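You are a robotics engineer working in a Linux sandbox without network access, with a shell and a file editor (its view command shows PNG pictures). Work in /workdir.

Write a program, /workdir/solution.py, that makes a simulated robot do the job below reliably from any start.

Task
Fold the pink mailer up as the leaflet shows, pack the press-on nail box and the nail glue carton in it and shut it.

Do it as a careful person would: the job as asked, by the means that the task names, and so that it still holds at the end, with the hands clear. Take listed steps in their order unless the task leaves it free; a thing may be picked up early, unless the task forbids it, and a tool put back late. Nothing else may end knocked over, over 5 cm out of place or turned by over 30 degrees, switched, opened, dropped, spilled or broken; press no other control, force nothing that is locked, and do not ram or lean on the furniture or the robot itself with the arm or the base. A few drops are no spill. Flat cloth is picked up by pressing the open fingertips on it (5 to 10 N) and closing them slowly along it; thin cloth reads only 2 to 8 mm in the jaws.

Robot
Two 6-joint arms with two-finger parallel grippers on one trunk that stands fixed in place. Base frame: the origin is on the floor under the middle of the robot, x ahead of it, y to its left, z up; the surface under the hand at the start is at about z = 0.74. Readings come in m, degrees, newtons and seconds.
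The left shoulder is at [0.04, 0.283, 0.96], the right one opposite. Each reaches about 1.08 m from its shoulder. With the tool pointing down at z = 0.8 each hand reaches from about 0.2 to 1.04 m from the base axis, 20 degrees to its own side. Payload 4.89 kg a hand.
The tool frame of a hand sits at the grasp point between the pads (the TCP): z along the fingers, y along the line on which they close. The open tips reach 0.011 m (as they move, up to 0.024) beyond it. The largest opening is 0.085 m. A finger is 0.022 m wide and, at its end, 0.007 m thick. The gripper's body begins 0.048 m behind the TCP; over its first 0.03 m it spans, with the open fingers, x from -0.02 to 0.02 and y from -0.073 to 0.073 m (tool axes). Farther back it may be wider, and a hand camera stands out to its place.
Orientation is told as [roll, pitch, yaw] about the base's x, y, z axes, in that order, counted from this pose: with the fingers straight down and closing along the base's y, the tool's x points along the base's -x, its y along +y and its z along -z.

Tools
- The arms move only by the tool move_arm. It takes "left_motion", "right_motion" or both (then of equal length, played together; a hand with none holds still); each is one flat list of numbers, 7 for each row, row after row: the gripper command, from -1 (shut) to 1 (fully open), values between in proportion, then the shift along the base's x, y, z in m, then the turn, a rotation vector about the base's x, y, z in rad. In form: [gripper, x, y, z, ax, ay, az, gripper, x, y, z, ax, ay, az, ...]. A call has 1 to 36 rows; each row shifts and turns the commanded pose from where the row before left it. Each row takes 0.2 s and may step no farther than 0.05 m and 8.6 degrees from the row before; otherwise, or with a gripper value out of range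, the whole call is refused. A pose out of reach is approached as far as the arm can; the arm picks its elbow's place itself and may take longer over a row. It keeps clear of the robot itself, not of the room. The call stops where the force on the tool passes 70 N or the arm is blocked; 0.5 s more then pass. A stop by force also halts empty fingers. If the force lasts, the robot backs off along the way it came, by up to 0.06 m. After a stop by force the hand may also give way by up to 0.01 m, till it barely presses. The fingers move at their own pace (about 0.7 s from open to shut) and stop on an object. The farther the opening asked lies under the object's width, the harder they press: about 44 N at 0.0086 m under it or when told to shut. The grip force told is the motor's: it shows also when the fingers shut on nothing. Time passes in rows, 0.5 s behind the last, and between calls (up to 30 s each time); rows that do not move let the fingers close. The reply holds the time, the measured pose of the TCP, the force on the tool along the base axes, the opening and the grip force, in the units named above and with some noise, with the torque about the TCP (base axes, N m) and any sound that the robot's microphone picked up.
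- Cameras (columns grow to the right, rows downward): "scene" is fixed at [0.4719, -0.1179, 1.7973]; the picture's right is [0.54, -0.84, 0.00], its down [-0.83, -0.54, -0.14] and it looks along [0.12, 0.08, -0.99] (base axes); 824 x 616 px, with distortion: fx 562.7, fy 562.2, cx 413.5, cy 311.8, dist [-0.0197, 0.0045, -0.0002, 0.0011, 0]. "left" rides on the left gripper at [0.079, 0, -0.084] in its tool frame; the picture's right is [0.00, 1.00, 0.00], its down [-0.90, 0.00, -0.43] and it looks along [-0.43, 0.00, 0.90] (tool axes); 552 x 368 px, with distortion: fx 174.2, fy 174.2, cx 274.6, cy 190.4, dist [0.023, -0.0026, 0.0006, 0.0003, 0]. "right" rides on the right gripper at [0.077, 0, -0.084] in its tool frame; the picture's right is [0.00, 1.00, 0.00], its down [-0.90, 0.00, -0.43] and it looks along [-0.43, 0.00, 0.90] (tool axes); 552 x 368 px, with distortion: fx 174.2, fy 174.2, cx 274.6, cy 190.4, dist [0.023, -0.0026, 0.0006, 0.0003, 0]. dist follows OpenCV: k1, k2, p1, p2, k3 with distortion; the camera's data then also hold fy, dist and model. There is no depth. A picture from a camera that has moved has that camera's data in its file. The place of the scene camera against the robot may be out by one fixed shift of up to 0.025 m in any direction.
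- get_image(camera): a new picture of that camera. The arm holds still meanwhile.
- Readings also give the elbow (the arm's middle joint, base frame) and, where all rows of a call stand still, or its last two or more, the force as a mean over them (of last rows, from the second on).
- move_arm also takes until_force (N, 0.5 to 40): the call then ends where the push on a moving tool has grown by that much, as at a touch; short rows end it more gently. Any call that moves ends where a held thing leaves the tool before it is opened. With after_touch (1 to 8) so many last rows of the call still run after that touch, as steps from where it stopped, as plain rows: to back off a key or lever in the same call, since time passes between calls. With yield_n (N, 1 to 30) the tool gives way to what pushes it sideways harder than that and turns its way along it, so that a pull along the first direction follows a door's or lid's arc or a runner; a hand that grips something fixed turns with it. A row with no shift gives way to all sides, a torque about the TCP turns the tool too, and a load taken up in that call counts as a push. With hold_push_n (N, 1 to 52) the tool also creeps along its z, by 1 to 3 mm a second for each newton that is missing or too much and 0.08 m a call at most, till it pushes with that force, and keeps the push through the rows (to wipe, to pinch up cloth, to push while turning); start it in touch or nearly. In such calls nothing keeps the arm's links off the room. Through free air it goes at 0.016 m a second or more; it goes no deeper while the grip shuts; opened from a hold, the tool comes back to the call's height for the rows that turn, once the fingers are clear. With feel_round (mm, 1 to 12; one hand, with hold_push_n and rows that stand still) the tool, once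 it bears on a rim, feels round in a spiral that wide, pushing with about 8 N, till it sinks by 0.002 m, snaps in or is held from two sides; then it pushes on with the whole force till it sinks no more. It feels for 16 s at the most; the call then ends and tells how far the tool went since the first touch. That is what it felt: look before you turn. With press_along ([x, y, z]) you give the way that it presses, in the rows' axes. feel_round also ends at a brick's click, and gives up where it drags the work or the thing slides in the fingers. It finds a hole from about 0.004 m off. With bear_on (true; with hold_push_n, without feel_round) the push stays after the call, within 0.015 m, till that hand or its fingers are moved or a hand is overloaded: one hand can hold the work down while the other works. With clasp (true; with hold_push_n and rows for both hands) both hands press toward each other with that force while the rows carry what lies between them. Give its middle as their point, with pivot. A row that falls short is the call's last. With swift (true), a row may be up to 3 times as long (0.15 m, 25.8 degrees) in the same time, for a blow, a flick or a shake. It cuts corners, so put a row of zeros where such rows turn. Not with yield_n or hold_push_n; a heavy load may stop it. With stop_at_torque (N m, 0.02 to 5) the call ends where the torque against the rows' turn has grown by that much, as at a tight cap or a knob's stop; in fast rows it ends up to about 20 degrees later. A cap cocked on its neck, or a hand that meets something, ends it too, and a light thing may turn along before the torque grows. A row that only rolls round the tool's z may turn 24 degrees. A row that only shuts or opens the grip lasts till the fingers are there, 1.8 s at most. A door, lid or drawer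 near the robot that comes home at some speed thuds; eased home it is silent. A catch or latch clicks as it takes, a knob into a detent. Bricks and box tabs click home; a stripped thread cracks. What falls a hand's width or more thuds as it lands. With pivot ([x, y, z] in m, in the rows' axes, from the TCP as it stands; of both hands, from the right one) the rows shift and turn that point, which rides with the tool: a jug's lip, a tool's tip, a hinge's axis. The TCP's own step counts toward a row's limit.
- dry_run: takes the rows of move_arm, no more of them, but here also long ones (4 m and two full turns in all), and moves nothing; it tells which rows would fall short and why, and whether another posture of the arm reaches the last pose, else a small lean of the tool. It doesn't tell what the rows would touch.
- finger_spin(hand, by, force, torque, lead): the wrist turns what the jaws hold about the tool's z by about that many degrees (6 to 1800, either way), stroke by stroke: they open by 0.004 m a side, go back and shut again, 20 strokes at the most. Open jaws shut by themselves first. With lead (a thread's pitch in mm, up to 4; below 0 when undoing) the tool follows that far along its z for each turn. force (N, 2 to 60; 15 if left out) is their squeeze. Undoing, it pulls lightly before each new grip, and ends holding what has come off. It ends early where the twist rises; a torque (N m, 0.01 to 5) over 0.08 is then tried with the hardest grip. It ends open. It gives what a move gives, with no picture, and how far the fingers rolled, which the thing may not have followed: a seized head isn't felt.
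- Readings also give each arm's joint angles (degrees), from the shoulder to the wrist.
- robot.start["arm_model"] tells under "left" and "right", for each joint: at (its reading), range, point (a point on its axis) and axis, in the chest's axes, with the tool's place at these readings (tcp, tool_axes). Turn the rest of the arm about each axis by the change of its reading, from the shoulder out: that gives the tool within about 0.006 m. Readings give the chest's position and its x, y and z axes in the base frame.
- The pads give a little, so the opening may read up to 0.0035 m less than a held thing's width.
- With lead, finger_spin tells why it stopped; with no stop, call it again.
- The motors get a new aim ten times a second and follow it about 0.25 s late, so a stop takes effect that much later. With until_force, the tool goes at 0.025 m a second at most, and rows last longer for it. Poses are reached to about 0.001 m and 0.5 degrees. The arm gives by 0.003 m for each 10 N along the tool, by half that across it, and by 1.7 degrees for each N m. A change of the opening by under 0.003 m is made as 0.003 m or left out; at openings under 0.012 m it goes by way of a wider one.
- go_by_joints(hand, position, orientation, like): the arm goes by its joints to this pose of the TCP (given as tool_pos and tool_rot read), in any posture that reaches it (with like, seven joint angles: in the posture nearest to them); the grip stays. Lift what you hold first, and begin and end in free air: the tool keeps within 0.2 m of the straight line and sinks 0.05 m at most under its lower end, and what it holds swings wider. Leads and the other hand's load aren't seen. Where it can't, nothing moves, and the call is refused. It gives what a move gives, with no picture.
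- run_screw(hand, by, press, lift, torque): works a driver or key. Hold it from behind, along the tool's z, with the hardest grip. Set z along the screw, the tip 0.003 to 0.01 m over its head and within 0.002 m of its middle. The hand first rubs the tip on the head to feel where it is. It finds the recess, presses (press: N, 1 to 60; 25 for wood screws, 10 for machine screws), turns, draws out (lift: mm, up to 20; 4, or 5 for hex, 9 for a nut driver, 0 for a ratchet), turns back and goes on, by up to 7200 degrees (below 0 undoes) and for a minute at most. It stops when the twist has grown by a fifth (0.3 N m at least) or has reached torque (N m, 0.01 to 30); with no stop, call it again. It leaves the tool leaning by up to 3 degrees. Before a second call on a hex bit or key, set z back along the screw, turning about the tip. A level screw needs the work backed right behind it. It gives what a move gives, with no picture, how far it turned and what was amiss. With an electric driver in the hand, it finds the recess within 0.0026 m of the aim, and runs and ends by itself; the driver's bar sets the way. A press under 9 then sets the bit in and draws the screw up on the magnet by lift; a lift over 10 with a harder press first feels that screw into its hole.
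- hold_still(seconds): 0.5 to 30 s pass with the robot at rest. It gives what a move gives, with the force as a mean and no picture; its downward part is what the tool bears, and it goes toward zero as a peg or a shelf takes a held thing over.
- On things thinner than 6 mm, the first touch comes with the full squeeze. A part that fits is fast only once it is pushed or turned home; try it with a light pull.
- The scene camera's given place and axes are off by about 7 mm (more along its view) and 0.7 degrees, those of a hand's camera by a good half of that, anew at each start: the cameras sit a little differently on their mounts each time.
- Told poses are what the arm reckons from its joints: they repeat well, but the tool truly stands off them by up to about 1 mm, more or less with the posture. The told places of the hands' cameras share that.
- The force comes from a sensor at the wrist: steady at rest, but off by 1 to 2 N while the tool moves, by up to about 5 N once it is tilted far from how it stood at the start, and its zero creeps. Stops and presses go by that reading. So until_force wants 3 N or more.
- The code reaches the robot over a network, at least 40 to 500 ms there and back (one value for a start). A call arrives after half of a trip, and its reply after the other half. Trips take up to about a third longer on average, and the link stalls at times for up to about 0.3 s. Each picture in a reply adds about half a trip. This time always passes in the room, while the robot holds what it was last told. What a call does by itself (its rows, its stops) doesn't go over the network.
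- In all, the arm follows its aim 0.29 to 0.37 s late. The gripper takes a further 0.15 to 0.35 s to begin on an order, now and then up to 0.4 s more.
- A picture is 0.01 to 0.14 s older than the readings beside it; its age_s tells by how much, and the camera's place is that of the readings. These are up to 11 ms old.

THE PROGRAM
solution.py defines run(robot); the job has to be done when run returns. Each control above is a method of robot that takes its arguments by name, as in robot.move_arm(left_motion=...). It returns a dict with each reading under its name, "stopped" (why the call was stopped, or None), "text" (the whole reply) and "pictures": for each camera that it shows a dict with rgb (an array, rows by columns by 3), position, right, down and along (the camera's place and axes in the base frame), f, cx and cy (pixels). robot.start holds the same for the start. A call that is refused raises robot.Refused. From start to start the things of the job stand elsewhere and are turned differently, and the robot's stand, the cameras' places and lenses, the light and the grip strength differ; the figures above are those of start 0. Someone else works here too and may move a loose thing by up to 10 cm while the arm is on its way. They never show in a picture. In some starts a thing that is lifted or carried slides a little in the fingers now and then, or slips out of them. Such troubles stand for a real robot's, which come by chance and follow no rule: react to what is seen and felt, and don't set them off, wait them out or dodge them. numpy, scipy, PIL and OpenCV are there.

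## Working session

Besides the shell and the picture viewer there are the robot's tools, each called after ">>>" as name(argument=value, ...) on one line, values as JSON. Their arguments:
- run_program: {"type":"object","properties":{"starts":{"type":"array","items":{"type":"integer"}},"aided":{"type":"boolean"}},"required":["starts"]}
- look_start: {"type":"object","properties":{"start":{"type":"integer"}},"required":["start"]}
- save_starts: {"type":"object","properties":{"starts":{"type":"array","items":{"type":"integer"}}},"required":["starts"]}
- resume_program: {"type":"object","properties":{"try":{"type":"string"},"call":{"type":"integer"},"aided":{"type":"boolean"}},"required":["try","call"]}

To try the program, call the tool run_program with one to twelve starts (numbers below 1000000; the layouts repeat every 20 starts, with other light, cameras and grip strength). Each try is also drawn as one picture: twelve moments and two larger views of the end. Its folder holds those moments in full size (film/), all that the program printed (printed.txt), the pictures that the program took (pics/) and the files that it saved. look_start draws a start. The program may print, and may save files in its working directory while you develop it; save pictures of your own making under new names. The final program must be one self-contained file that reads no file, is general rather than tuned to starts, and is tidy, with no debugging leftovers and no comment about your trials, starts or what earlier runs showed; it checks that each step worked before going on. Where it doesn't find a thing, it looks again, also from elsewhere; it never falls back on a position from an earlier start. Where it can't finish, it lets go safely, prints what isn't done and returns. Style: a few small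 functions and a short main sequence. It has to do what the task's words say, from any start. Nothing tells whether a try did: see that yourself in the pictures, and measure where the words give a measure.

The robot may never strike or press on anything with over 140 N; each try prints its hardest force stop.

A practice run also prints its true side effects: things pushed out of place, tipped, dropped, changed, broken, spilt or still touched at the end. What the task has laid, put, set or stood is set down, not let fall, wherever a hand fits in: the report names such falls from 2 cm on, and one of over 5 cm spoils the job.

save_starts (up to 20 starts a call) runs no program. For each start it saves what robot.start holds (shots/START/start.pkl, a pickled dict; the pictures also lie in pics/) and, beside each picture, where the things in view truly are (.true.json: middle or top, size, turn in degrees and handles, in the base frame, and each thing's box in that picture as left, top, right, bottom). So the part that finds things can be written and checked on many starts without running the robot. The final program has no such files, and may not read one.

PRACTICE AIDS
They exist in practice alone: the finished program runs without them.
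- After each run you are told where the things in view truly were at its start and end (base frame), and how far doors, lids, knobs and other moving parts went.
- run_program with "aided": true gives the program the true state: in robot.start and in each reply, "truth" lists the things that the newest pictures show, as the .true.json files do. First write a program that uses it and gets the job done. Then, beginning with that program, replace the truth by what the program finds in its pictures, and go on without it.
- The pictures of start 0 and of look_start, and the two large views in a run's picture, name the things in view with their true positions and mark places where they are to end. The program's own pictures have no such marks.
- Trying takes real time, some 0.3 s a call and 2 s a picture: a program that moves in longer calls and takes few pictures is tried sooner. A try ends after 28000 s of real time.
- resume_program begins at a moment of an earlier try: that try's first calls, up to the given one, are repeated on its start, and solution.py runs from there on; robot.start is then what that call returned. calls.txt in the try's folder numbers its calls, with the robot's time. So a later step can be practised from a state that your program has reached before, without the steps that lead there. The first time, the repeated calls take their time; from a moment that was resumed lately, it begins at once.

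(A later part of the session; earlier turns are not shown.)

```bash
cd /workdir/dev; cat steps2.py
```

```text
VIEW = pose(-40, 110, 235, out=20, back=-15, spin=-45, gap=85)


def beside(point, normal, clear=0, **lean):
    """Pose of the shut fingers when their tip touches the card at this point of its middle plane."""
    half = abs(np.array(normal) @ pose(0, 0, 0, **lean)[1][:, :2]) @ [11, 7]
    return pose(*np.add(point, np.multiply(normal, 1.5+clear+half)), **lean)


def raised(p, height, along=0):
    return p[0]+[0, 0, height]-along*p[1][:, 2], p[1], p[2]


def gripping(p, *gaps):
    return [(*p[:2], gap) for gap in gaps]


def on_floor(u, w, **lean):
    return beside((u, w, 1.5), (0, 0, 1), **lean)


def pin(a, side, p, force=32):
    """Comes down at this pose and presses with about this force."""
    a.go({side: [raised(p, 12, 15)]+[raised(p, 3)]*3})
    free, depth = a.force(side)[2], 0
    for _ in range(4):
        missing = force-(a.force(side)[2]-free)
        if missing < 4:
            break
        depth += 0.3*missing
        a.go({side: [raised(p, -depth)]*2}, step=3)


def unpin(p):
    return [raised(p, 3), raised(p, 15), raised(p, 25, 15)]


def front_edge(angle, depth, lower=0):
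    r = 58.5-depth
    return pose(-54-r*cos(angle)-1.5*sin(angle), 24, max(0, r*sin(angle)-lower), x=-11)


def lift_front(a, side, angles, lower):
    """Presses a fingertip against the front wall's edge and lifts it; tells whether the edge came along."""
    start = front_edge(0, -9)
    a.go({side: [raised(start, 4)]*4})
    free, depth = a.force(side), 0
    a.go({side: [raised(start, z) for z in (2, 0, -1.5, -2.5, -2.5, -2.5, -2.5)]})
    a.level[side] += 0.38*(a.force(side)-free)[2]-2.7
    a.go({side: [start]})
    push = lambda: (free-a.force(side))[0]
    log = []
    while push() < 13 and depth < 18:
        depth += np.clip((15-push())/2, 2, 5)
        a.go({side: [front_edge(0, depth)]*3}, step=6)
    for angle in angles:
        a.go({side: [front_edge(angle, depth, lower)]*3})
        log.append(round(push()))
        if push() < 3:
            break
    print('lift', round(a.level[side], 1), round(depth), *log)
    a.go({side: [front_edge(angle/2, depth, lower), front_edge(angle/2-3, depth/2, lower), front_edge(angle/2-3, -10, lower)]})
    return angle


def raise_front(a):
    def behind(angle, r=57):
        lean = min(25, angle/4)
        under = 12*np.array([sin(lean), -cos(lean)] if angle < 90-lean else [cos(angle), -sin(angle)])
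        u, z = under+[-54-r*cos(angle)-1.5*sin(angle), 1.5+r*sin(angle)-1.5*cos(angle)]
        return pose(u, 24, max(z, 2), back=-lean, x=-11)
    side, hold = -1 if a.axes[1, 0] > 0 else 1, on_floor(3, -24, back=30, gap=85)
    a.go({side: [pose(-130, 90, 120), pose(-130, 50, 50)], -side: [pose(20, 60, 150, back=15, gap=85), raised(hold, 40, 30)]})
    pin(a, -side, hold, 40)
    if a.angle['front'] < 5:
        lift_front(a, side, (2, 4, 7, 11, 14, 17, 20, 22), 0)
    if a.angle['front'] < 13:
        any(lift_front(a, side, (7, 10, 14, 18, 22, 27, 32, 38, 42), 4) > 40 for _ in range(2))
    a.go({side: [pose(-123, 24, 3, x=-11)]+[behind(t) for t in (12, 18, 25, 33, 42, 52, 63, 75, 88, 100, 106, 106)]})
    a.go({side: [behind(80), behind(55, 60), behind(35, 75), pose(-130, 80, 110)], -side: [a.held(-side)]*2+unpin(hold)[:2]})
    a.go({-side: [raised(hold, 80, 30), pose(10, 90, 170, gap=85)]})
    return {'front': 49}


def on_front(angle, r=25, gap=0, roll=0, pivot=190, lift=0):
    """Pose in which the jaws hold the front wall at this angle; roll tips the mailer about this hand's side."""
    p, R, gap = pose(-54-r*cos(angle), 14, 1.5+r*sin(angle), back=angle-90, spin=-90, gap=gap)
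    tip, pivot = turn('x', -roll), np.array([0, pivot, 0])
    return pivot+tip @ (p-pivot)+[0, -300*(1-cos(roll)), lift], tip @ R, gap


def check_front(a, side):
    if not 1.2 < a.opening(side) < 7:
        raise Setback('the front wall is not in the jaws')


def take_front(a, side, angle):
    a.go({side: [on_front(angle, r, 46) for r in (115, 68, 25, 25)]+[on_front(angle, gap=g) for g in (28, 10, 0, 0, 0, 0, 0)]})
    check_front(a, side)


def leave_front(a, side, angle):
    a.go({side: [on_front(angle)]+[on_front(angle, gap=30)]*4+[on_front(angle, 100, 30)]})


def carry(a, side, x, yaw):
    """Takes the mailer by its front wall and slides it to this distance, midway between the two goods."""
    angle = max(58, a.angle['front'])
    take_front(a, side, angle)
    a.go({side: [on_front(angle, lift=2)]})
    a.set_frame(x, a.home[1], yaw)
    a.go({side: [on_front(angle, lift=2), on_front(angle)]}, step=20)
    check_front(a, side)
    return angle


def centre(a):
    side = 1 if a.origin[1] < 0 else -1
    leave_front(a, side, carry(a, side, a.home[0], 0)-6)
    return {}


def raise_back(a):
    def hook(angle, r=196, w=76, depth=22, out=58, back=0, swing=0):
        return raised(beside((54+r*cos(angle), w, 1.5+r*sin(angle)), (sin(angle), 0, -cos(angle)), out=out, back=back, spin=90, swing=swing), 0, -depth)
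    def low(away, z=12):
        return pose(247+away/4, 54+away, z, out=58, spin=90, swing=15)
    side = 1 if a.origin[1] > 0 else -1
    a.go({side: [pose(60, 220, 190, out=20, gap=40)]})
    carry(a, -side, a.home[2], 25*side)
    a.go({-side: [on_front(58, roll=7, lift=4), on_front(58, roll=14, lift=8)], side: [pose(170, 220, 120, out=30, spin=45), low(60, 60)]})
    check_front(a, -side)
    a.go({side: [low(40), low(0), low(0)]}, step=25)
    a.note('tip', side)
    a.go({-side: [on_front(51+r/2, roll=r, lift=2) for r in (10, 6, 3, 0)]})
    leave_front(a, -side, 51)
    a.angle.update(back=7, lid=5)
    look(a, 'hooked', [-side])
    hold = on_floor(-22, 14, back=-40, gap=85)
    a.go({-side: [pose(-75, 14, 105, back=-32, gap=85), raised(hold, 12, 60)]})
    pin(a, -side, hold)
    a.go({side: [hook(t, swing=max(0, 25-t)) for t in (12, 16, 21, 27, 34, 42)]
                + [hook(50, 198, out=54), hook(58, 201, 76, 22, 47, 2), hook(67, 206, 75, 21, 38, 5), hook(76, 212, 69, 19, 28, 8), hook(85, 215, 58, 18, 18, 11), hook(94, 216, 50, 16, 10, 14)]
                + [hook(t, 201, 48, 0, 10, 14) for t in (104, 112, 120, 127, 134, 134, 134)]})
    a.go({side: [hook(t, 203, 48, 0, 10, 14) for t in (122, 108, 96, 85, 75, 65)]+[hook(55, 215, 48, 0, 10, 14), pose(160, 170, 240, spin=45)]})
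    a.go({-side: unpin(hold)+[raised(hold, 12, 70)], side: [pose(40, 190, 230, out=20)]})
    return {'back': 60, 'lid': 1}


def bend_front(a):
    def at(angle, r=45):
        return beside((-54-r*cos(angle), 25, 1.5+r*sin(angle)), (-sin(angle), 0, -cos(angle)), back=-36)
    side, hold = 1 if a.origin[1] < 0 else -1, on_floor(28, 25, back=5, gap=85)
    a.go({side: [pose(-140, 170, 130, back=-20)], -side: [pose(-20, 30, 130, back=-15, gap=85), pose(-10, 20, 80, back=-10, gap=85), raised(hold, 40)]})
    pin(a, -side, hold)
    a.go({side: [pose(-135, 25, 40, back=-36)]+[at(t) for t in (35, 47, 60, 75, 90, 105, 120, 130, 133, 133, 133)]})
    a.go({side: [at(110, 47), at(80, 50), at(50, 55), pose(-125, 100, 70, back=-20), pose(-100, 170, 150, out=15)]}, step=30)
    a.go({-side: unpin(hold)+[pose(-10, 20, 100, gap=85)]})
    return {'front': 67}


def fold_ear(a, side, end, wall, last=166):
    """Pushes the front (end -1) or the back ear in, far enough for it to spring back to about square."""
    def at(angle, clear=0):
        inward = np.array([-end*sin(wall), 0, cos(wall)])
        hinge = np.array([end*(54+13*cos(wall)), 90, 1.5+13*sin(wall)])
        return beside(hinge+35*(sin(angle)*inward+[0, cos(angle), 0]), -cos(angle)*inward+[0, sin(angle), 0], clear, out=45, back=lean*min(angle/90, 1))
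    lean = -wall/4.5 if end > 0 else (wall-80)*1.6
    first = max(0, a.angle['front ear' if end < 0 else 'back ear', side]-20)
    u = end*(84+22*cos(wall)) if first < 20 else at(first, 8)[0][0]
    a.go({side: [pose(u, 175, 60, out=45), pose(u, 127, 15, out=45)]+[at(t) for t in (*np.arange(first, last, 20), last, last, 140, 115)]+[at(90, 8), pose(0, 160, 70, out=45)]}, step=30)


def fold_ears(a, side):
    a.go({side: [pose(-70, 190, 140, out=35)]})
    take_front(a, -side, max(70, a.angle['front']))
    a.go({-side: [on_front(80)]})
    fold_ear(a, side, -1, 80)
    fold_ear(a, side, 1, a.angle['back'])
    leave_front(a, -side, 70)
    a.go({side: [pose(-30, 190, 150, out=35)]})
    return {('front ear', side): 81, ('back ear', side): 79, 'back': min(a.angle['back'], 53)}


def inner_wall(outer, fold, along):
    """Point on the inner wall's face, and the face's normal, as (w, z)."""
    way = lambda angle: np.array([cos(angle), sin(angle)])
    return [93.2, 1.5]+59.2*way(outer)+6.7*way(outer+fold/2)+along*way(outer+fold)+1.5*way(outer+fold-90), way(outer+fold-90)


def under_side(outer, fold=0, clear=0):
    """Pose in which the shut fingers push the side flap."""
    point, normal = inner_wall(outer, fold, min(44, 38+fold/5))
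    return beside((-4, *point), (0, *normal), clear-1.5+max(0, 40-outer-fold)/3, out=np.interp(fold, (30, 100), (50, 20)))


def round_side(fold, height=22, extra=1):
    """Pose in which the jaws stand round the outer and the inner wall."""
    inside, outside = inner_wall(90, fold, 50-fold/15)[0], np.array([94.7, height])
    (w, z), (dw, dz) = (inside+outside)/2, outside-inside
    return pose(0, w, z, out=np.degrees(np.arctan2(-dz, dw)), gap=np.hypot(dw, dz)+extra)


def astride(outer):
    """Pose in which the lower of the open fingers bears on the outer wall near its top."""
    return pose(0, 93.2+48*cos(outer)+2, 48*sin(outer), out=40, gap=85, y=42.5)


def on_ears(wall, dz):
    """Pose in which the two fingers press on the two ears and so bring front and back wall to this angle."""
    u, z = 54+45.3*cos(wall)-41*sin(wall), 3+45.3*sin(wall)+41*cos(wall)
    return pose(0, 94, z+dz, spin=-90, gap=min(85, 2*u-7+(90-wall)/8))


def get_under_side(a, side, wall, pivot):
    """Tips the mailer by its front wall, so that the other hand can get under the side flap."""
    a.go({-side: [on_front(wall, roll=3400/(pivot+210), pivot=pivot, lift=12)], side: [pose(-4, 250, 60, out=50)]})
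    check_front(a, -side)
    a.go({side: [pose(-4, w, 10, out=50) for w in (236, 200, 200)]}, step=25)
    a.go({-side: [on_front(wall, roll=5, pivot=pivot, lift=5), on_front(wall, lift=1), on_front(wall)]})
    if a.force(-side)[2] > 9:
        a.go({-side: gripping(on_front(wall), 14, 14, 14, 14, 0, 0, 0, 0, 0)})
    check_front(a, -side)


def lock_side(a, side):
    """Squeezes the inner wall upright and drags it down, with an ever firmer grip, till its tabs click."""
    def at(out=0, gap=0, z=22):
        return gripping(pose(0, 94.7-wide/2, z, out=out, gap=wide), gap)
    for out, gap in ((0, 0),)+((13, 0), (0, 0), (-8, 0), (0, 13))*5:
        wide = a.opening(side)
        if wide < 11.5 or a.clicked:
            break
        a.go({side: at(out, gap)*4})
    wide = 9.6
    for gap, z in ((6, 22), (4, 32), (2, 32), (0, 32)):
        if a.clicked or not 8 < a.opening(side) < 14:
            break
        a.go({side: at(gap=gap, z=z)*6})
        a.go({side: at(gap=gap, z=z-17-(6-gap)*2)*3}, step=4)
        if not a.clicked:
            a.go({side: at(z=14, gap=gap)+at(z=14, gap=13)*4+at(z=32, gap=13)})
    print('lock', gap, a.clicked)
    if a.clicked:
        a.go({side: at(gap=30, z=16)*4+at(gap=30, z=100)})
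    else:
        a.go({side: at(gap=22)*3+[round_side(f, extra=4) for f in (150, 125, 100)]+[astride(t) for t in (90, 65, 40)]+[raised(astride(40), 0, 70)]}, step=20)


def roll_side(a, side):
    first, flat = not locked(a, -side), a.angle['outer', side] < 25
    outer, fold = a.angle['outer', side], max(0, a.angle['top', side]+a.angle['inner', side])
    wall = 80 if first else 89
    a.go({side: [pose(-20, 240, 150, out=40)]})
    if flat or not first:
        take_front(a, -side, max(70, a.angle['front']))
    if flat and not first:
        for end in (-1, 1):
            fold_ear(a, side, end, 89, 174)
    if flat:
        get_under_side(a, side, wall, 190 if first else 95)
        outer, fold = 18, 0
    elif fold < 75:
        a.go({side: [under_side(outer, fold, 30), under_side(outer, fold, 6)]}, step=20)
    if flat and first:
        a.go({side: [under_side(t) for t in (18, 26, 36, 48, 60, 72, 84, 90, 90, 70, 50, 33)]})
        leave_front(a, -side, 70)
        a.angle['outer', side] = outer = 36
        look(a, 'flap', [-side])
    if first:
        a.go({-side: [on_ears(57, 70), on_ears(57, 8)]+[on_ears(t, -2) for t in range(57, 82, 3)]})
    if fold < 75:
        a.go({side: [under_side(t, fold) for t in np.linspace(outer, 90, 7)]}, step=20)
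    if first:
        a.go({-side: [on_ears(t, dz) for t, dz in ((84, -2), (87, -2), (90, -2), (90, -5), (90, -7), (90, -7))]})
    a.clicked = False
    if fold < 75:
        def lead(outer, fold, clear=0):
            point, normal = inner_wall(outer, fold, 44)
            return pose(0, *point+clear*normal, out=46, gap=74, y=-37)
        a.go({side: [under_side(90, f) for f in (*np.linspace(fold, 112, 9), 112)]}, step=20)
        a.go({side: [under_side(85, 90), under_side(70, 70), under_side(55, 58), under_side(42, 45, 15)]+[lead(42, 45, 35)]*4}, step=25)
        a.go({side: [lead(*p) for p in ((46, 55), (55, 61), (65, 68), (75, 76), (83, 83))]+[round_side(90, extra=2)]*2}, step=15)
        fold = 90
    else:
        a.go({side: [raised(astride(40), 0, 70), astride(40)]+[astride(t) for t in (40, 50, 62, 75, 90, 90)]+[round_side(fold, 48, 8)]*3+[round_side(fold+12, 48)]*2}, step=15)
        fold += 18
    a.go({side: [round_side(f) for f in (*np.linspace(fold, 150, 9), 150)]+[pose(0, 84.5, 22, gap=21)]*2})
    lock_side(a, side)
    if first:
        a.go({-side: [raised(on_ears(90, 0), z) for z in (3, 15, 60)]})
    else:
        leave_front(a, -side, 89)
    return {('outer', side): 90, ('top', side): 85, ('inner', side): 95, ('front ear', side): 90, ('back ear', side): 90, 'front': 89, 'back': 88}


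def locked(a, side):
    return a.angle['outer', side] > 78 and a.angle['top', side]+a.angle['inner', side] > 160


def lid_angle(a):
    return a.angle['lid']+a.angle['back']-90


def on_lid(lid, r, w, front=0):
    """Point r from the lid's hinge and this far before its middle plane; the lid's angle counts from upright."""
    return np.array([55-r*sin(lid)-front*cos(lid), w, 60.5+r*cos(lid)-front*sin(lid)])


def lean_lid(a):
    def at(lid, clear=0):
        return beside(on_lid(lid, 88, 55), (-cos(lid), 0, -sin(lid)), clear, out=8)
    take_front(a, 1, 89)
    a.go({-1: [pose(-15, 90, 170, out=8), at(0, 22)]+[at(t) for t in (-10, -20, -30, -40, -40, -20)]+[at(-5, 10), pose(-15, 110, 180, out=8)]}, step=25)
    leave_front(a, 1, 89)
    return {'lid': -11}


def pack(a, side):
    name, width, to, spin, out, drop = GOODS[side]
    u, w, turned = find_good(a, side)
    def at(z, gap):
        return gripping(pose(u, w, z, spin=turned, gap=width), gap)
    def inside(z, gap, shift=0):
        return gripping(pose(to[0]-shift, to[1], 12+drop+z, spin=spin, out=out, gap=width), gap)
    a.go({side: at(100, 80)+at(40, 80)+at(9, 80)*2+at(9, width-4)*6})
    print('grip', a.opening(side))
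    a.go({side: at(30, width-4)+at(110, width-4)+[pose(-15, 190, 115, spin=spin, gap=width-4)]+inside(85, width-4, 8)+inside(50, width-4)})
    a.go({side: inside(20, width-4)+inside(0, width-4)*2}, step=8)
    a.go({side: inside(0, width+7)*4+inside(30, width+7)+inside(110, width+7, 15)}, step=25)
    a.packed[side] = True
    return {}


GOODS = {-1: ('nail glue carton', 40, (2, 50), 0, -12, 4), 1: ('press-on nail box', 54, (-2, 24), -90, 0, 12)}


def fold_wing(a, side):
    lid = lid_angle(a)
    def grip(gap, r=91):
        return pose(*on_lid(lid, r, -25), back=-lid, spin=-90, gap=gap)
    def at(angle, s=36, clear=0):
        front = np.array([-cos(lid), 0, -sin(lid)])
        return beside(on_lid(lid, 60, 82+s*cos(angle), s*sin(angle)), -cos(angle)*front+[0, sin(angle), 0], clear, out=62, back=-lid, swing=np.interp(angle, (0, 120), (6, -16)))
    ready = pose(40, 215, 150, out=50)
    a.go({-side: [pose(20, 90, 260, spin=-70, gap=50), grip(50, 185)], side: [pose(-10, 200, 200, out=35), ready]})
    a.go({-side: [grip(50, 120)]+[grip(g) for g in (40, 20, 0, 0, 0, 0, 0)], side: [ready]*2+[raised(at(0, clear=12), 0, 40)]*6})
    a.go({side: [at(0, clear=12)]+[at(t) for t in range(0, 180, 15)]+[at(177, 38, -3)]*3}, step=25)
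    a.go({side: [at(160), at(135), at(110), at(90, clear=10), pose(0, 190, 160, out=40)]}, step=30)
    a.go({-side: [grip(30)]*4+[grip(30, 185), pose(20, 90, 260, spin=-70, gap=30)]})
    return {('wing', side): 92}


def fold_tuck(a, side):
    def at(lid, tuck, gap=0):
        return pose(*on_lid(lid, 104.6+16*cos(tuck), 20, 16*sin(tuck)), out=28, back=-lid-tuck, spin=-90, gap=gap)
    lid, tuck = lid_angle(a), a.angle['tuck']
    a.go({side: [pose(20, 130, 260, out=25, spin=-70, gap=60), raised(at(lid, tuck, 60), 0, 70)]+[at(lid, tuck, g) for g in (60, 40, 20, 0, 0, 0, 0, 0)]})
    a.go({side: [at(min(lid, 70-t), t) for t in (*np.linspace(tuck, 110, 14), 110)]})
    a.go({side: [at(-40+60*k, 110-61*k) for k in (*np.linspace(0, 1, 13), 1)]})
    a.go({side: [at(10, 54)]+[at(3, 57, g) for g in (0, 26, 26, 26, 26)]+[raised(at(3, 57, 26), 0, 60)]})


def close_lid(a, side):
    def corner(lid, tuck):
        rear = on_lid(lid, 80, -40, -1.5)
        front = on_lid(lid, 104.6+31*cos(tuck)+1.5*sin(tuck), -40, 31*sin(tuck)-1.5*cos(tuck))
        du, _, dz = rear-front
        return pose(*(rear+front)/2, back=-np.degrees(np.arctan2(dz, du)), spin=-90, gap=np.hypot(du, dz))
    def top(lid, gap, lean=0, r=80):
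        return pose(*on_lid(lid, r, -40, -1.5), back=lean, spin=-90, gap=gap, y=gap/2)
    lid = min(lid_angle(a), 24)
    a.go({side: [pose(-10, 20, 255, spin=-90, back=15, gap=52), raised(top(lid-5, 52, 30), 0, 45)]})
    a.go({side: [top(lid-5, 52, 30)]+[corner(*t) for t in ((24, 60), (24, 63), (30, 71), (36, 80), (42, 89), (48, 98), (53, 106), (57, 110), (61, 110))]}, step=12)
    a.note('enter', side)
    a.go({side: [corner(65, 109), corner(69, 106), corner(69, 106)]+[top(71, 48, -8)]+[top(t, 48) for t in (74, 82, 88, 88)]}, step=12)
    a.note('down', side)
    a.go({side: [top(88, g, r=82) for g in (58, 68, 78, 85, 85, 85)]+[top(t, 85, r=82) for t in (90, 92, 94, 96, 96)]}, step=12)
    a.go({side: [top(88, 85), raised(top(88, 85), 70), pose(-40, 90, 190, gap=85, spin=-60)]})


def shut(a):
    side = -1 if a.origin[1] < 0 else 1
    hold = beside((-1, 88.7, 61.2), (0, 0, 1), out=78, spin=90, gap=85)
    away = pose(-10, 200, 170, out=35, spin=45, gap=85)
    a.go({-side: [away, raised(hold, 25, 40)]})
    pin(a, -side, hold, 25)
    if a.angle['tuck'] < 40:
        fold_tuck(a, side)
        a.angle.update(tuck=57, lid=3)
        look(a, 'tuck', [side])
    close_lid(a, side)
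    a.go({-side: unpin(hold)+[raised(hold, 25, 40), away]})
    return {'lid': 91, 'tuck': 88}


def next_step(a):
    """The first step in the leaflet's order that the mailer still lacks."""
    angle, near = a.angle, 1 if a.origin[1] > 0 else -1
    off = max(np.linalg.norm(a.origin[:2]-a.home[:2])/35, abs(a.axes[1, 0])/0.15)
    steps = [(angle['front'] < 38, raise_front), (angle['back'] < 42, raise_back), (off > 1, centre), (angle['front'] < 59, bend_front)]
    steps += [(min(angle['front ear', s], angle['back ear', s]) < 66 and angle['outer', s] < 25 and not locked(a, -s), fold_ears, s) for s in (-near, near)]
    steps += [(not locked(a, s), roll_side, s) for s in (near, -near)]
    steps += [(lid_angle(a) > -7 and not any(a.packed.values()), lean_lid)]+[(not a.packed[s], pack, s) for s in (-1, 1)]
    steps += [(angle['wing', s] < 80, fold_wing, s) for s in HANDS]+[(lid_angle(a) < 84, shut)]
    return next((tuple(step[1:]) for step in steps if step[0]), None)
```

```bash
cd /workdir/dev; cat m3.py; cat vis.py; cat show.py
```

```text
NAMES = {'front wall': 'front', 'back wall': 'back', 'lid': 'lid', 'tuck flap': 'tuck'}
for s_, h_ in HANDS.items():
    NAMES.update({f'{h_} {n}': (k, s_) for n, k in (('front ear', 'front ear'), ('back ear', 'back ear'), ('outer wall', 'outer'), ('wall top', 'top'), ('inner wall', 'inner'), ('lid wing', 'wing'))})


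def from_truth(a):
    m = a.T['pink mailer']
    if not m.get('old'): a.set_frame(m['centre'][0]*1000, m['centre'][1]*1000, m['yaw']+90)
    for n, k in NAMES.items():
        if n in a.T and not a.T[n].get('old'): a.angle[k] = a.T[n]['now']


def look(a, tag, sides=HANDS, view=VIEW):
    axes, a.axes = a.axes, np.eye(3)
    a.go({s: [view] for s in sides})
    a.axes = axes
    a.report(tag, [HANDS[s] for s in sides]); from_truth(a)


def find_good(a, side):
    for _ in range(2):
        t = a.T[GOODS[side][0]]
        u, v, _z = a.axes.T @ (np.array(t['centre'])*1000-a.origin)
        if not _:
            a.go({side: [pose(u+30, side*v, 130, gap=85)]}); a.report('good', [HANDS[side]])
    return u, side*v, (side*(t['yaw']-np.degrees(np.arctan2(a.axes[1, 0], a.axes[0, 0])))+90) % 180-90


def back_off(a):
    for s in HANDS:
        a.settle(s)
    ways = {s: gripping(a.held(s), *[min(85, a.opening(s)+20)]*4) for s in HANDS}
    a.go({s: way+[raised(way[0], 10, 50), raised(way[0], 90, 60)] for s, way in ways.items()})


def work(a):
    tries = {}
    while (step := next_step(a)) and tries.get(step, 0) < 2:
        tries[step] = tries.get(step, 0)+1
        if type(a.robot).__name__ == 'Sim' and tries[step] == 1: a.robot.save(f'/tmp/{step[0].__name__}{"".join(map(str, step[1:]))}.pkl'); open('/tmp/home.txt', 'w').write(repr((a.home.tolist(), a.packed)))
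        try:
            a.trace = step[0] is roll_side and 0
            a.angle.update(step[0](a, *step[1:]))
        except Setback as e:
            print('setback', e); back_off(a)
        look(a, step[0].__name__)


def run(robot):
    a = Arms(robot); a.angle = {k: 0. for k in NAMES.values()}; a.packed = {1: False, -1: False}
    a.set_frame(500, 0, 0)
    look(a, 'survey', view=pose(40, 190, 270, gap=85))
    look(a, 'calib', view=pose(20, 130, 200, out=15, spin=-135, gap=85))
    look(a, 'flat')
    x, y = a.origin[0], sum(a.T[g[0]]['centre'][1] for g in GOODS.values())*500
    a.home = np.array([np.clip(490, x-65, x+70), y, max(x-30, min(x-10, 400))])
    work(a)
import numpy as np, cv2
def project(pic, P):
    q = (np.asarray(P, float)-pic['position']) @ np.array([pic['right'], pic['down'], pic['along']]).T
    z = np.maximum(q[..., 2], 1e-3); x, y = q[..., 0]/z, q[..., 1]/z
    k1, k2, p1, p2, k3 = pic['dist']; r2 = np.minimum(x*x+y*y, 5.)
    k = 1+r2*(k1+r2*(k2+r2*k3))
    return np.stack([pic['f']*(x*k+2*p1*x*y+p2*(r2+2*x*x))+pic['cx'], pic['fy']*(y*k+p1*(r2+2*y*y)+2*p2*x*y)+pic['cy']], -1)
def rect(pic, c, yaw, us, vs, z):
    U, V = np.meshgrid(us, vs, indexing='ij')
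    P = np.stack([c[0]+U*np.cos(yaw)-V*np.sin(yaw), c[1]+U*np.sin(yaw)+V*np.cos(yaw), np.full(U.shape, z)], -1)
    m = project(pic, P).astype(np.float32)
    return cv2.remap(pic['rgb'], m[..., 0], m[..., 1], cv2.INTER_CUBIC)
import sys, pickle, glob, numpy as np, cv2
ims=[]
for f in sys.argv[2:]:
    for g in sorted(glob.glob(f)):
        im = pickle.load(open(g,'rb'))['pic']['rgb'][..., ::-1].copy() if g.endswith('pkl') else cv2.resize(cv2.imread(g),(552,368))
        cv2.putText(im, g.split('/',1)[1][-40:], (4,14), 0, .45, (0,255,255), 1); ims.append(im)
n=int(sys.argv[1]); ims+= [ims[0]*0]*(-len(ims)%n)
cv2.imwrite('view/a.png', np.vstack([np.hstack(ims[i:i+n]) for i in range(0,len(ims),n)]))
```

```bash
cd /workdir/dev; cat sim.py; cat loc.py st.py
```

```text
"""Own rough MuJoCo stand-in for the robot and the mailer (development only)."""
import numpy as np, mujoco, cv2, pickle, json
from scipy.spatial import ConvexHull
from scipy.spatial.transform import Rotation as Rot
R0 = np.diag([-1., 1., -1.])
def S(v): return ' '.join(f'{x:.6g}' for x in np.ravel(v))
import os
TH = 1.5; MU = float(os.environ.get('MU', 1.2)); HARD = float(os.environ.get('HARD', 1))
def panels():
    P = {}  # name: parent, pivot(u,v), axis, polygon, width
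    P['floor'] = (None, (0, 0), None, [(-54, -93), (54, -93), (54, 93), (-54, 93)], 0)
    P['front wall'] = ('floor', (-54, 0), (0, 1, 0), [(-54, -90), (-112.5, -90), (-112.5, 90), (-54, 90)], 180)
    P['back wall'] = ('floor', (54, 0), (0, -1, 0), [(54, -90), (113, -90), (113, 90), (54, 90)], 180)
    P['lid'] = ('back wall', (113, 0), (0, -1, 0), [(113, -82), (217.6, -82), (217.6, 82), (113, 82)], 164)
    P['tuck flap'] = ('lid', (217.6, 0), (0, -1, 0), [(217.6, -76), (254, -76), (265, -71), (270, -60), (270, 60), (265, 71), (254, 76), (217.6, 76)], 152)
    for n, s in (('left', 1), ('right', -1)):
        ax = (s, 0, 0)
        for e, q in (('front', -1), ('back', 1)):
            P[f'{n} {e} ear'] = (f'{e} wall', (q*84, s*90), ax, [(q*(54+r), s*(90+t)) for t, r in [(0, 3), (45, 3), (48, 6), (48, 41), (22, 55), (0, 57)]], 54)
        P[f'{n} outer wall'] = ('floor', (0, s*93.2), ax, [(u, s*v) for u, v in [(-55.5, 93.2), (55.5, 93.2), (55.5, 152.4), (-55.5, 152.4)]], 111)
        P[f'{n} wall top'] = (f'{n} outer wall', (0, s*152.4), ax, [(u, s*v) for u, v in [(-52, 152.4), (52, 152.4), (52, 159.1), (-52, 159.1)]], 104)
        P[f'{n} inner wall'] = (f'{n} wall top', (0, s*159.1), ax, [(u, s*v) for u, v in [(-51, 159.1), (51, 159.1), (48.5, 216.5), (-48.5, 216.5)]], 102)
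        P[f'{n} lid wing'] = ('lid', (164, s*82), ax, [(u, s*v) for u, v in [(116, 82), (120, 94), (128, 106), (143, 120), (162, 131), (196, 131), (212, 82)]], 96)
    return P
def hand_xml(h, bit):
    ct = f'contype="{bit}" conaffinity="{1|(6^bit)}"'
    def box(p, s, n, rgba='.2 .2 .2 1', extra=''): return f'<geom name="{h}_{n}" type="box" pos="{S(np.array(p)/1e3)}" size="{S(np.array(s)/1e3)}" {ct} rgba="{rgba}" mass="0.01" friction="{MU}" priority="1" {extra}/>'
    def bar(a, b, hx, hy, n):
        a, b = np.array(a, float), np.array(b, float); d = b-a
        return box((0, *(a+b)/2), (hx, hy, np.linalg.norm(d)/2+3), n, extra=f'euler="{-np.arctan2(d[0], d[1])} 0 0"')
    x = f'<body name="{h}" gravcomp="1"><freejoint name="{h}"/><inertial pos="0 0 0" mass="3" diaginertia=".03 .03 .03"/><body name="{h}_base" pos="0 0 -0.0484" gravcomp="1">'
    x += f'<geom name="{h}_body" type="cylinder" pos="0 0 .006" size=".0375 .056" {ct} rgba=".3 .3 .3 1" mass=".01"/>'
    x += box((0, 0, 70), (24, 30, 9), 'neck')+box((0, 0, 83), (17, 16, 7), 'palm')
    x += box((79, 0, 50), (14, 14, 11), 'cam', '.1 .1 .4 1', 'euler="0 -0.445 0"')+box((52, 0, 44), (20, 4, 4), 'strut')
    for k, q in (('a', '1 0 0 0'), ('b', '0 0 0 1')):
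        j = lambda n, e: f'<joint name="{h}_{n}{k}" axis="1 0 0" {e} solimplimit="0.95 0.99 0.001" solreflimit="0.005 1"/>'
        x += f'<body quat="{q}" gravcomp="1"><body pos="0 0.0306 0.0549" gravcomp="1">'+j('driver', 'range="0 0.8" armature="0.005" damping="0.1"')+bar((0, 0), (31.5, -4.5), 9, 6, 'drv'+k)
        x += f'<body name="{h}_coupler{k}" pos="0 0.0315 -0.0045" gravcomp="1">'+j('coupler', 'range="-1.57 0" armature="0.001"')+bar((0, 0), (6, 48), 13.5, 5.5, 'cpl'+k)+'</body></body>'
        x += '<body pos="0 0.0132 0.0609" gravcomp="1">'+j('spring', 'range="-0.297 0.8" armature="0.001" stiffness="0.05" springref="2.62" damping="0.00125"')+bar((0, 0), (37, 44), 19, 5.5, 'knk'+k)
        x += f'<body name="{h}_follower{k}" pos="0 0.055 0.0375" gravcomp="1">'+j('follower', 'range="-0.873 0.873" armature="0.001" pos="0 -0.018 0.0065"')+bar((0, 0), (-14, 12), 13.5, 5, 'fol'+k)
        x += box((0, -15.7, 29), (7.5, 3, 15.5), 'back'+k)+box((0, -22.2, 32.27), (11, 3.5, 18.75), 'pad'+k, '.6 .6 .6 1')+'</body></body></body>'
    return x+'</body></body>'
class Refused(Exception): pass
class Sim:
    Refused = Refused
    def __init__(s, start=9, keep=0.55, tau=0.22, mu_table=0.4, shift=(0, 0, 0)):
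        s.keep, s.tau = keep, tau; s.lag = .16; s.soft = False
        st = pickle.load(open(f'/workdir/shots/{start}/start.pkl', 'rb')); s.model = st['arm_model']; T = {}
        for c in ('scene', 'left', 'right'):
            for t in json.load(open(f'/workdir/shots/{start}/pics/000_{c}.true.json'))['things']: T[t['name']] = t
        s.P = panels(); mesh = ''
        def body(n):
            nonlocal mesh
            par, piv, ax, poly, w = s.P[n]
            v = [((u-piv[0])/1e3, (t-piv[1])/1e3, z*TH/1e3) for u, t in poly for z in (-1, 1)]
            mesh += f'<mesh name="{n}" vertex="{S(v)}"/>'
            if par is None:
                m = T['pink mailer']
                x = f'<body name="{n}" pos="{m["centre"][0]+shift[0]} {m["centre"][1]+shift[1]} 0.7415" euler="0 0 {np.radians(m["yaw"]+90+shift[2])}"><joint type="free" armature="0"/>'
            else:
                pp = s.P[par][1]
                x = f'<body name="{n}" pos="{(piv[0]-pp[0])/1e3} {(piv[1]-pp[1])/1e3} 0"><joint name="{n}" axis="{S(ax)}" armature="2e-5" damping="{w*2e-5}" range="-3 {1.73 if "top" in n else 2.09 if "inner" in n else 1.9 if "tuck" in n else 3.1}"/>'
            A = np.array(poly, float); rectl = len(poly) == 4 and 'inner' not in n
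            shape = f'type="box" pos="{S(np.append(A.mean(0)-piv, 0)/1e3)}" size="{S(np.append(np.ptp(A, axis=0)/2, TH)/1e3)}"' if rectl else f'type="mesh" mesh="{n}"'
            col = '.9 .55 .65 1' if 'ear' not in n and 'wing' not in n else '.95 .75 .5 1'
            x += f'<geom name="{n}" {shape} density="170" rgba="{col}" contype="1" conaffinity="1" friction="{mu_table}"/>'
            return x+''.join(body(c) for c in s.P if s.P[c][0] == n)+'</body>'
        x = body('floor')
        for n, col in (('press-on nail box', '.6 .4 .8 1'), ('nail glue carton', '.1 .4 .2 1')):
            t = T[n]
            x += f'<body name="{n}" pos="{t["centre"][0]} {t["centre"][1]} 0.7485" euler="0 0 {np.radians(t["yaw"])}"><freejoint/><geom name="{n}" type="box" size="{S(np.array(t["size"])/2)}" mass=".03" rgba="{col}" friction="{mu_table}"/></body>'
        act = ten = ''; eq = ''.join(f'<joint name="lock {n}" active="false" joint1="{n} wall" polycoef="1.545 0 0 0 0" solref="0.008 1"/>' for n in ('front', 'back'))
        for h in ('left', 'right'):
            sg = 1 if h == 'left' else -1
            for k in 'ab': eq += f'<connect anchor="0 0 0" body1="{h}_follower{k}" body2="{h}_coupler{k}" solimp="0.99 0.999 0.001" solref="0.003 1"/>'
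            for k in 'ab': eq += f'<joint name="{h}_stiff{k}" joint1="{h}_coupler{k}" solimp="0.99 0.999 0.001" solref="0.003 1"/>'
            eq += f'<joint joint1="{h}_drivera" joint2="{h}_driverb" solimp="0.95 0.99 0.001" solref="0.005 1"/>'
            for q in (-1, 1): eq += f'<connect name="{h}_tab{q}" active="false" anchor="{q*.028} {sg*.0574} 0" body1="{h} inner wall" body2="floor" solref="0.01 1"/>'
            ten += f'<fixed name="{h}"><joint joint="{h}_drivera" coef=".5"/><joint joint="{h}_driverb" coef=".5"/></fixed>'
            act += f'<position name="{h}" tendon="{h}" kp="60" kv="3" forcerange="-5 5"/>'
        xml = f'''<mujoco><compiler angle="radian"/><option timestep="0.001" cone="elliptic" impratio="10" integrator="implicitfast" noslip_iterations="3"/>
        <default><geom solref="0.003 1" solimp="0.98 0.999 0.001"/></default><asset>{mesh}</asset><worldbody>
        <geom name="table" type="box" pos="0.8 0 0.72" size="0.7 0.7 0.02" rgba=".8 .7 .5 1" friction="{mu_table}"/>{x}{hand_xml('left', 2)}{hand_xml('right', 4)}</worldbody>
        <equality>{eq}</equality><tendon>{ten}</tendon><actuator>{act}</actuator></mujoco>'''
        s.m = m = mujoco.MjModel.from_xml_string(xml); s.d = d = mujoco.MjData(m)
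        s.cmd = {}; s.aim = {}; s.g = {}; s.q = {}
        for h in ('left', 'right'):
            p = np.array(st[h+'_tool_pos']); s.cmd[h] = [p, R0.copy()]; s.aim[h] = [p.copy(), R0.copy()]; s.g[h] = 1.
            d.joint(h).qpos = [*(p-R0 @ [0, 0, .09]), 0, 0, 1, 0]
            a = m.joint(h).dofadr[0]; m.dof_damping[a:a+3] = 230; m.dof_damping[a+3:a+6] = 2
            s.q[h] = np.zeros(7)
            for q in (-1, 1): m.eq_data[m.equality(f'{h}_tab{q}').id, 3:6] = [q*.028, (.0862 if h == 'left' else -.0862), .0018]
        s.cr = [n for n in s.P if n != 'floor']; s.jid = np.array([m.joint(n).id for n in s.cr]); s.qa = m.jnt_qposadr[s.jid]
        s.ty = np.array([s.P[n][4] for n in s.cr])/180*tau; s.ty = s.ty*[HARD if 'top' in n else 1 for n in s.cr]; s.top = np.full(len(s.cr), np.radians(7.5)); s.low = 0*s.top
        s.frames = []; s.warned = set(); s.sound = []; s.quiet = False; s.focus = None; s.hits = {}
        s.crease(); mujoco.mj_forward(m, d); s.start = s.reply(None); s.start['arm_model'] = s.model
    def crease(s):
        q = s.d.qpos[s.qa]; y = np.radians(7.5)
        s.top = np.maximum(s.top, abs(q))
        lo = np.where(q > 1.9*y, s.keep*(q-y), q-1.9*y); hi = np.where(q < -1.9*y, s.keep*(q+y), q+np.where(s.top > 1.9*y, 1.2*y, 1.9*y))
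        s.low = rest = np.clip(s.low, np.minimum(lo, hi), hi); far = np.maximum(s.top, 1.9*y)
        s.m.qpos_spring[s.qa] = rest; s.m.jnt_stiffness[s.jid] = s.ty*np.interp(far, [.8, 1.5], [1.35, 1])/(far-(s.top > 1.9*y)*s.keep*(far-y))
    def pose(s, h):
        b = s.d.body(h); R = b.xmat.reshape(3, 3); return b.xpos+R @ [0, 0, .09], R.copy()
    def wrench(s, h):
        p, R = s.pose(h); pa, Ra = s.aim[h]
        f = 2700*((pa-Ra[:, 2]*.02)-(p-R[:, 2]*.02)); z = R[:, 2]*.07
        M = Ra @ R.T; w = .5*np.array([M[2, 1]-M[1, 2], M[0, 2]-M[2, 0], M[1, 0]-M[0, 1]])
        return f, 34*w+np.array([z[1]*f[2]-z[2]*f[1], z[2]*f[0]-z[0]*f[2], z[0]*f[1]-z[1]*f[0]]), R
    def force(s, h):
        return -s.wrench(h)[0]
    def opening(s, h): return float(np.linalg.norm(s.d.geom(h+'_pada').xpos-s.d.geom(h+'_padb').xpos)-.007)
    def advance(s, T, vel, until=None, f0=None, push=None):
        m, d = s.m, s.d; n = int(round(T/.004))
        dR = {h: Rot.from_rotvec(vel[h][3:]*.004).as_matrix() for h in vel}
        for i in range(n):
            for k, h in enumerate(('left', 'right')):
                if h in vel: s.cmd[h] = [s.cmd[h][0]+vel[h][:3]*.004, dR[h] @ s.cmd[h][1]]
                if push and h in vel: s.cmd[h][0] = s.cmd[h][0]+push[1]*.004*np.clip((push[0]+s.force(h) @ push[1])*.0007, -.03, .03)
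                M = s.cmd[h][1] @ s.aim[h][1].T; v = np.r_[s.cmd[h][0]-s.aim[h][0], .5*(M[2, 1]-M[1, 2]), .5*(M[0, 2]-M[2, 0]), .5*(M[1, 0]-M[0, 1])]/s.lag
                if abs(v).max() > 1e-6: s.aim[h] = [s.aim[h][0]+v[:3]*.004, cv2.Rodrigues(v[3:]*.004)[0] @ s.aim[h][1]]
                f, t, R = s.wrench(h); a = m.joint(h).dofadr[0]; z = s.aim[h][1][:, 2]*.09; w = v[3:]
                d.qfrc_applied[a:a+3] = f+230*(v[:3]-np.array([w[1]*z[2]-w[2]*z[1], w[2]*z[0]-w[0]*z[2], w[0]*z[1]-w[1]*z[0]])); d.qfrc_applied[a+3:a+6] = R.T @ (t+2*w)
                half = (s.g[h]+1)/2*42.5; goal = np.arcsin(37/57.5)-np.arcsin((half-5.7)/57.5)+(.02 if s.g[h] <= -1 else 0)
                d.ctrl[k] += np.clip(goal-d.ctrl[k], -.0046, .0046)
            s.crease(); mujoco.mj_step(m, d, 4)
            if i % 5 == 0:
                s.latch()
                for h in vel:
                    if until and np.any(vel[h]) and np.linalg.norm(s.force(h)-f0[h]) > until: return h
        s.contacts()
    def latch(s):
        for h, sg in (('left', 1), ('right', -1)):
            e = s.m.equality(h+'_tab1').id
            if s.d.eq_active[e]: continue
            a, f = s.d.body(h+' inner wall'), s.d.body('floor')
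            p = f.xmat.reshape(3, 3).T @ (a.xpos+a.xmat.reshape(3, 3) @ [0, sg*.0574, 0]-f.xpos)
            if np.linalg.norm(p-[0, sg*.0862, .0018]) < .002:
                s.d.eq_active[e] = s.d.eq_active[s.m.equality(h+'_tab-1').id] = 1; s.d.eq_active[s.m.equality('lock front').id] = s.d.eq_active[s.m.equality('lock back').id] = 1; s.sound.append('click'); print(f'   [sim {s.d.time:.1f}] {h} tabs click')
    def contacts(s):
        f = np.zeros(6)
        for i, c in enumerate(s.d.contact):
            a, b = sorted(s.m.geom(g).name for g in c.geom)
            ha, hb = '_' in a, '_' in b
            if not (ha or hb): continue
            fine = lambda n: '_pad' in n or '_back' in n
            if (ha and hb) or not fine(a if ha else b):
                mujoco.mj_contactForce(s.m, s.d, i, f)
                if f[0] > .3 and (a, b) not in s.warned:
                    s.warned.add((a, b)); print(f'   [sim {s.d.time:.1f}] contact {a} / {b} {f[0]:.1f} N')
    def fk(s, h, q):
        M = s.model[h]; R = np.eye(3); t = np.zeros(3); pts = []; ax = []
        for p, a, x in zip(M['point'], M['axis'], q):
            p = np.array(p)+[0, 0, .96]; a = np.array(a); pts.append(R @ p+t); ax.append(R @ a)
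            if a.any(): Q = Rot.from_rotvec(a*x).as_matrix(); t = R @ (p-Q @ p)+t; R = R @ Q
        return R @ (np.array(M['tcp'])+[0, 0, .96])+t, R @ np.array(M['tool_axes']).T, np.array(pts), np.array(ax)
    def ik(s, h):
        p, R = s.cmd[h]; q = s.q[h]; M = s.model[h]
        for _ in range(12):
            P, Q, pts, ax = s.fk(h, q); e = np.r_[p-P, .2*Rot.from_matrix(R @ Q.T).as_rotvec()]
            if np.linalg.norm(e) < 2e-4: break
            J = np.vstack([np.cross(ax, P-pts).T, .2*ax.T]); q = q+J.T @ np.linalg.solve(J @ J.T+1e-5*np.eye(6), e)
            q = np.radians(np.clip(np.degrees(q)+M['at'], *np.array(M['range']).T)-M['at'])
        s.q[h] = q; deg = np.degrees(q)+M['at']
        if np.linalg.norm(e) > 2e-3: s.warn(f'{h} out of reach {deg.round()}', (h, 'reach'))
        if abs(deg[5]) < 15 or abs(deg[5]) > 165: s.warn(f'{h} wrist near singular {deg.round()}', (h, 'sing'))
        n = ax[1]*np.sign(ax[1] @ (pts[4]-pts[5])); w1 = pts[5]+n*.127; el = pts[3]
        return [(el, el-n*.13, .06), (el, w1, .045), (w1+n*.05, w1-n*.05, .042), (pts[5]+(pts[5]-pts[6])*.55, pts[5], .042), (w1, pts[5], .04), (pts[5], pts[6], .04), (pts[6]-Q[:, 2]*.03, P-Q[:, 2]*.17, .04)]
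    def warn(s, text, key):
        if key not in s.warned: s.warned.add(key); print(f'   [sim {s.d.time:.1f}] {text}')
    def arms(s):
        s.caps = {h: s.ik(h) for h in ('left', 'right')}; t = np.linspace(0, 1, 12)[:, None]
        pts = {h: (np.vstack([a+t*(b-a) for a, b, r in c]), np.repeat([r for a, b, r in c], 12)) for h, c in s.caps.items()}
        (A, ra), (B, rb) = pts['left'], pts['right']; D = np.linalg.norm(A[:, None]-B, axis=2)-ra[:, None]-rb
        if D.min() < .02: i, j = np.unravel_index(D.argmin(), D.shape); s.warn(f'arms {D.min()*1e3:.0f} mm apart, links {i//12},{j//12}', ('arms', D.min() < 0))
        for h, (A, r) in pts.items():
            if (A[:, 2]-r).min() < .76: s.warn(f'{h} arm {((A[:, 2]-r).min()-.74)*1e3:.0f} mm over table', (h, 'low'))
            if (A[:, 0]-r)[A[:, 2] < .86].min(initial=1) < .15: s.warn(f'{h} arm near trunk', (h, 'trunk'))
    def move_arm(s, left_motion=None, right_motion=None, until_force=None, **kw):
        M = {h: np.reshape(v, (-1, 7)) for h, v in (('left', left_motion), ('right', right_motion)) if v is not None}
        stop = None; f0 = {h: s.force(h) for h in M}
        for i in range(len(next(iter(M.values())))):
            T = .2
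            for h in M:
                r = M[h][i]; assert np.linalg.norm(r[1:4]) <= .05001 and np.degrees(np.linalg.norm(r[4:])) <= (24 if np.allclose(np.cross(r[4:], s.cmd[h][1][:, 2]), 0, atol=2e-3) else 8.6) and abs(r[0]) <= 1, r
                if until_force: T = max(T, np.ceil(np.linalg.norm(r[1:4])/.025/.004)*.004)
                if abs(r[0]-s.g[h]) > 1e-6 and not r[1:].any(): T = max(T, np.ceil((.3+abs(r[0]-s.g[h])*.35)/.004)*.004)
                s.g[h] = r[0]
                for k in 'ab': s.d.eq_active[s.m.equality(h+'_stiff'+k).id] = abs(r[0]) > .95 and not s.soft
            hit = s.advance(T, {h: M[h][i, 1:]/T for h in M}, until_force or 70, f0, (kw['hold_push_n'], np.array(kw['press_along'])) if 'hold_push_n' in kw else None)
            s.arms()
            if hit:
                stop = f'stopped in row {i+1} ({hit} hand): the force on the tool '+('changed by as much as was asked' if until_force else 'passed its limit')
                s.cmd[hit][0] = s.aim[hit][0] = s.aim[hit][0]+.7*(s.pose(hit)[0]-s.aim[hit][0]); break
        s.advance(.7, {}); return s.reply(stop)
    def hold_still(s, seconds): s.advance(min(seconds, 1), {}); return s.reply(None)
    def get_image(s, camera): r = s.reply(None); r['pictures'] = {}; return r
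    def truth(s):
        out = []
        for n in list(s.P)+['press-on nail box', 'nail glue carton']:
            b = s.d.body(n); R = b.xmat.reshape(3, 3); t = {'name': 'pink mailer' if n == 'floor' else ('pink mailer '+n if n in s.P else n), 'centre': b.xpos.round(4).tolist()}
            t['yaw'] = round(float(np.degrees(np.arctan2(R[1, 0], R[0, 0])))-(90 if n == 'floor' else 0), 1); t['tilt'] = round(float(np.degrees(np.arccos(min(1, R[2, 2])))))
            if n in s.cr: t['now'] = round(float(np.degrees(s.d.joint(n).qpos[0])), 1); t['handles'] = [t['centre']]
            out.append(t)
        return out
    def reply(s, stop):
        r = {'stopped': stop, 'time': round(s.d.time, 1), 'truth': s.truth(), 'text': ' '.join(s.sound), 'pictures': {}}; s.sound = []
        for h in ('left', 'right'):
            p, R = s.pose(h)
            r.update({h+'_tool_pos': p.round(4).tolist(), h+'_tool_rot': Rot.from_matrix(R @ R0).as_euler('xyz', degrees=True).round(1).tolist(), h+'_wrist_force': s.force(h).round(1).tolist(), h+'_torque': [0, 0, 0],
                      h+'_opening': round(max(0, s.opening(h)), 4), h+'_grasp_force': round(abs(float(s.d.actuator(h).force[0]))*9, 1), h+'_joint angles': (np.degrees(s.q[h])+s.model[h]['at']).round(1).tolist()})
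        return r
    def solids(s, arms):
        m, d = s.m, s.d; a = np.linspace(0, 2*np.pi, 12, endpoint=False)
        for g in range(1, m.ngeom):
            z = m.geom_size[g]
            if m.geom_type[g] == 6: V = np.array([(i, j, k) for i in (-1, 1) for j in (-1, 1) for k in (-1, 1)])*z
            elif m.geom_type[g] == 5: V = np.array([(z[0]*np.cos(t), z[0]*np.sin(t), k*z[1]) for t in a for k in (-1, 1)])
            else: i = m.geom_dataid[g]; V = m.mesh_vert[m.mesh_vertadr[i]:][:m.mesh_vertnum[i]]
            c = m.geom_rgba[g, :3].copy()
            if m.geom(g).name.startswith('right_'): c = c+[.0, .15, .25]
            yield V @ d.geom_xmat[g].reshape(3, 3).T+d.geom_xpos[g], c
        if arms:
            for caps in s.caps.values():
                for p, q, r in caps:
                    w = (q-p)/np.linalg.norm(q-p); e = np.cross(w, [.3, .5, .81]); e /= np.linalg.norm(e); f = np.cross(w, e)
                    yield np.array([x+r*(e*np.cos(t)+f*np.sin(t)) for t in a for x in (p, q)]), np.array([.75, .8, .85])
    def render(s, az, el, span=.42, size=(330, 270), at=None, arms=False):
        f = s.d.body('floor'); at = f.xpos+f.xmat.reshape(3, 3) @ (np.array(at if at is not None else (0, 0, 70))/1e3)
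        az = np.radians(az)+np.arctan2(f.xmat[3], f.xmat[0]); el = np.radians(el)
        fw = np.array([np.cos(az)*np.cos(el), np.sin(az)*np.cos(el), -np.sin(el)]); rt = np.array([np.sin(az), -np.cos(az), 0]); dn = np.cross(fw, rt)
        W, H = size; img = np.full((H, W, 3), (215, 205, 180), np.uint8); Z = np.full((H, W), 9.); ID = np.zeros((H, W), int); C = np.array([rt, dn, fw])
        for k, (V, col) in enumerate(s.solids(arms)):
            Q = (V-at) @ C.T; Q[:, :2] = Q[:, :2]*W/span+[W/2, H/2]; hull = ConvexHull((V-at) @ C.T)
            for tri, eq in zip(hull.simplices, hull.equations):
                if eq[2] > -1e-4: continue
                lo = np.maximum(np.floor(Q[tri, :2].min(0)).astype(int), 0); hi = np.minimum(np.ceil(Q[tri, :2].max(0)).astype(int)+1, (W, H))
                if (hi <= lo).any(): continue
                mk = np.zeros((hi[1]-lo[1], hi[0]-lo[0]), np.uint8); cv2.fillConvexPoly(mk, np.round((Q[tri, :2]-lo)*16).astype(np.int32), 1, shift=4)
                X, Y = np.meshgrid((np.arange(lo[0], hi[0])-W/2)*span/W, (np.arange(lo[1], hi[1])-H/2)*span/W)
                z = np.clip(-(eq[3]+eq[0]*X+eq[1]*Y)/eq[2], Q[tri, 2].min(), Q[tri, 2].max()); sl = np.s_[lo[1]:hi[1], lo[0]:hi[0]]; ok = (mk > 0) & (z < Z[sl])
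                Z[sl][ok] = z[ok]; ID[sl][ok] = k+1; img[sl][ok] = np.clip(255*col*(.6+.45*abs(eq[:3] @ [.35, .6, .72])), 0, 255)
        e = (ID != np.roll(ID, 1, 0)) | (ID != np.roll(ID, 1, 1)); img[e] = img[e]//2
        return img
    def shot(s, tag, views=((20, 30), (-90, 0)), **kw):
        for az, el in views:
            im = s.render(az, el, **kw); cv2.putText(im, str(tag), (4, 14), 0, .5, (0, 0, 0), 1); s.frames.append(im)
    def sheet(s, n=4, path='/workdir/view/s.png'):
        F = s.frames+[np.zeros_like(s.frames[0])]*(-len(s.frames) % n)
        cv2.imwrite(path, np.vstack([np.hstack(F[i:i+n]) for i in range(0, len(F), n)])[..., ::-1])
    def save(s, path):
        pickle.dump((s.d.qpos.copy(), s.d.ctrl.copy(), s.d.eq_active.copy(), s.top, s.low, s.cmd, s.aim, s.g, s.q, s.d.time), open(path, 'wb'))
    def load(s, path):
        s.d.qpos[:], s.d.ctrl[:], s.d.eq_active[:], s.top, s.low, s.cmd, s.aim, s.g, s.q, s.d.time = pickle.load(open(path, 'rb'))
        s.crease(); mujoco.mj_forward(s.m, s.d); s.advance(.1, {}); s.arms(); s.start = s.reply(None); s.start['arm_model'] = s.model
import sys,time
from sim import Sim
exec(open('../solution.py').read())
r=Sim(int(sys.argv[1])); t=time.time(); run(r); print(time.time()-t); r.frames=r.frames[int(sys.argv[2]):int(sys.argv[3])] if len(sys.argv)>2 else r.frames; r.sheet(4 if len(r.frames)<17 else 6)
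import sys,time
from sim import Sim
exec(open('../solution.py').read())
r=Sim(int(os.environ.get('START',18)) if (os:=__import__('os')) else 0); r.load('/tmp/%s.pkl'%sys.argv[1]); a=Arms(r); a.angle={k:0. for k in NAMES.values()}; from_truth(a)
a.home=np.array(eval(open('/tmp/home.txt').read())[0]); a.packed={1:False,-1:False}
for s in HANDS: a.aim[s]=(*a.aim[s][:2],(r.g[HANDS[s]]+1)*42.5)
def shots(tag, views=((20,30),(-90,0)), **k): r.shot(tag, views, **k); a.report(tag); r.frames=r.frames[:-2]
try: exec(sys.argv[2])
finally:
    if r.frames: r.sheet(4 if len(r.frames)<17 else 6)
```

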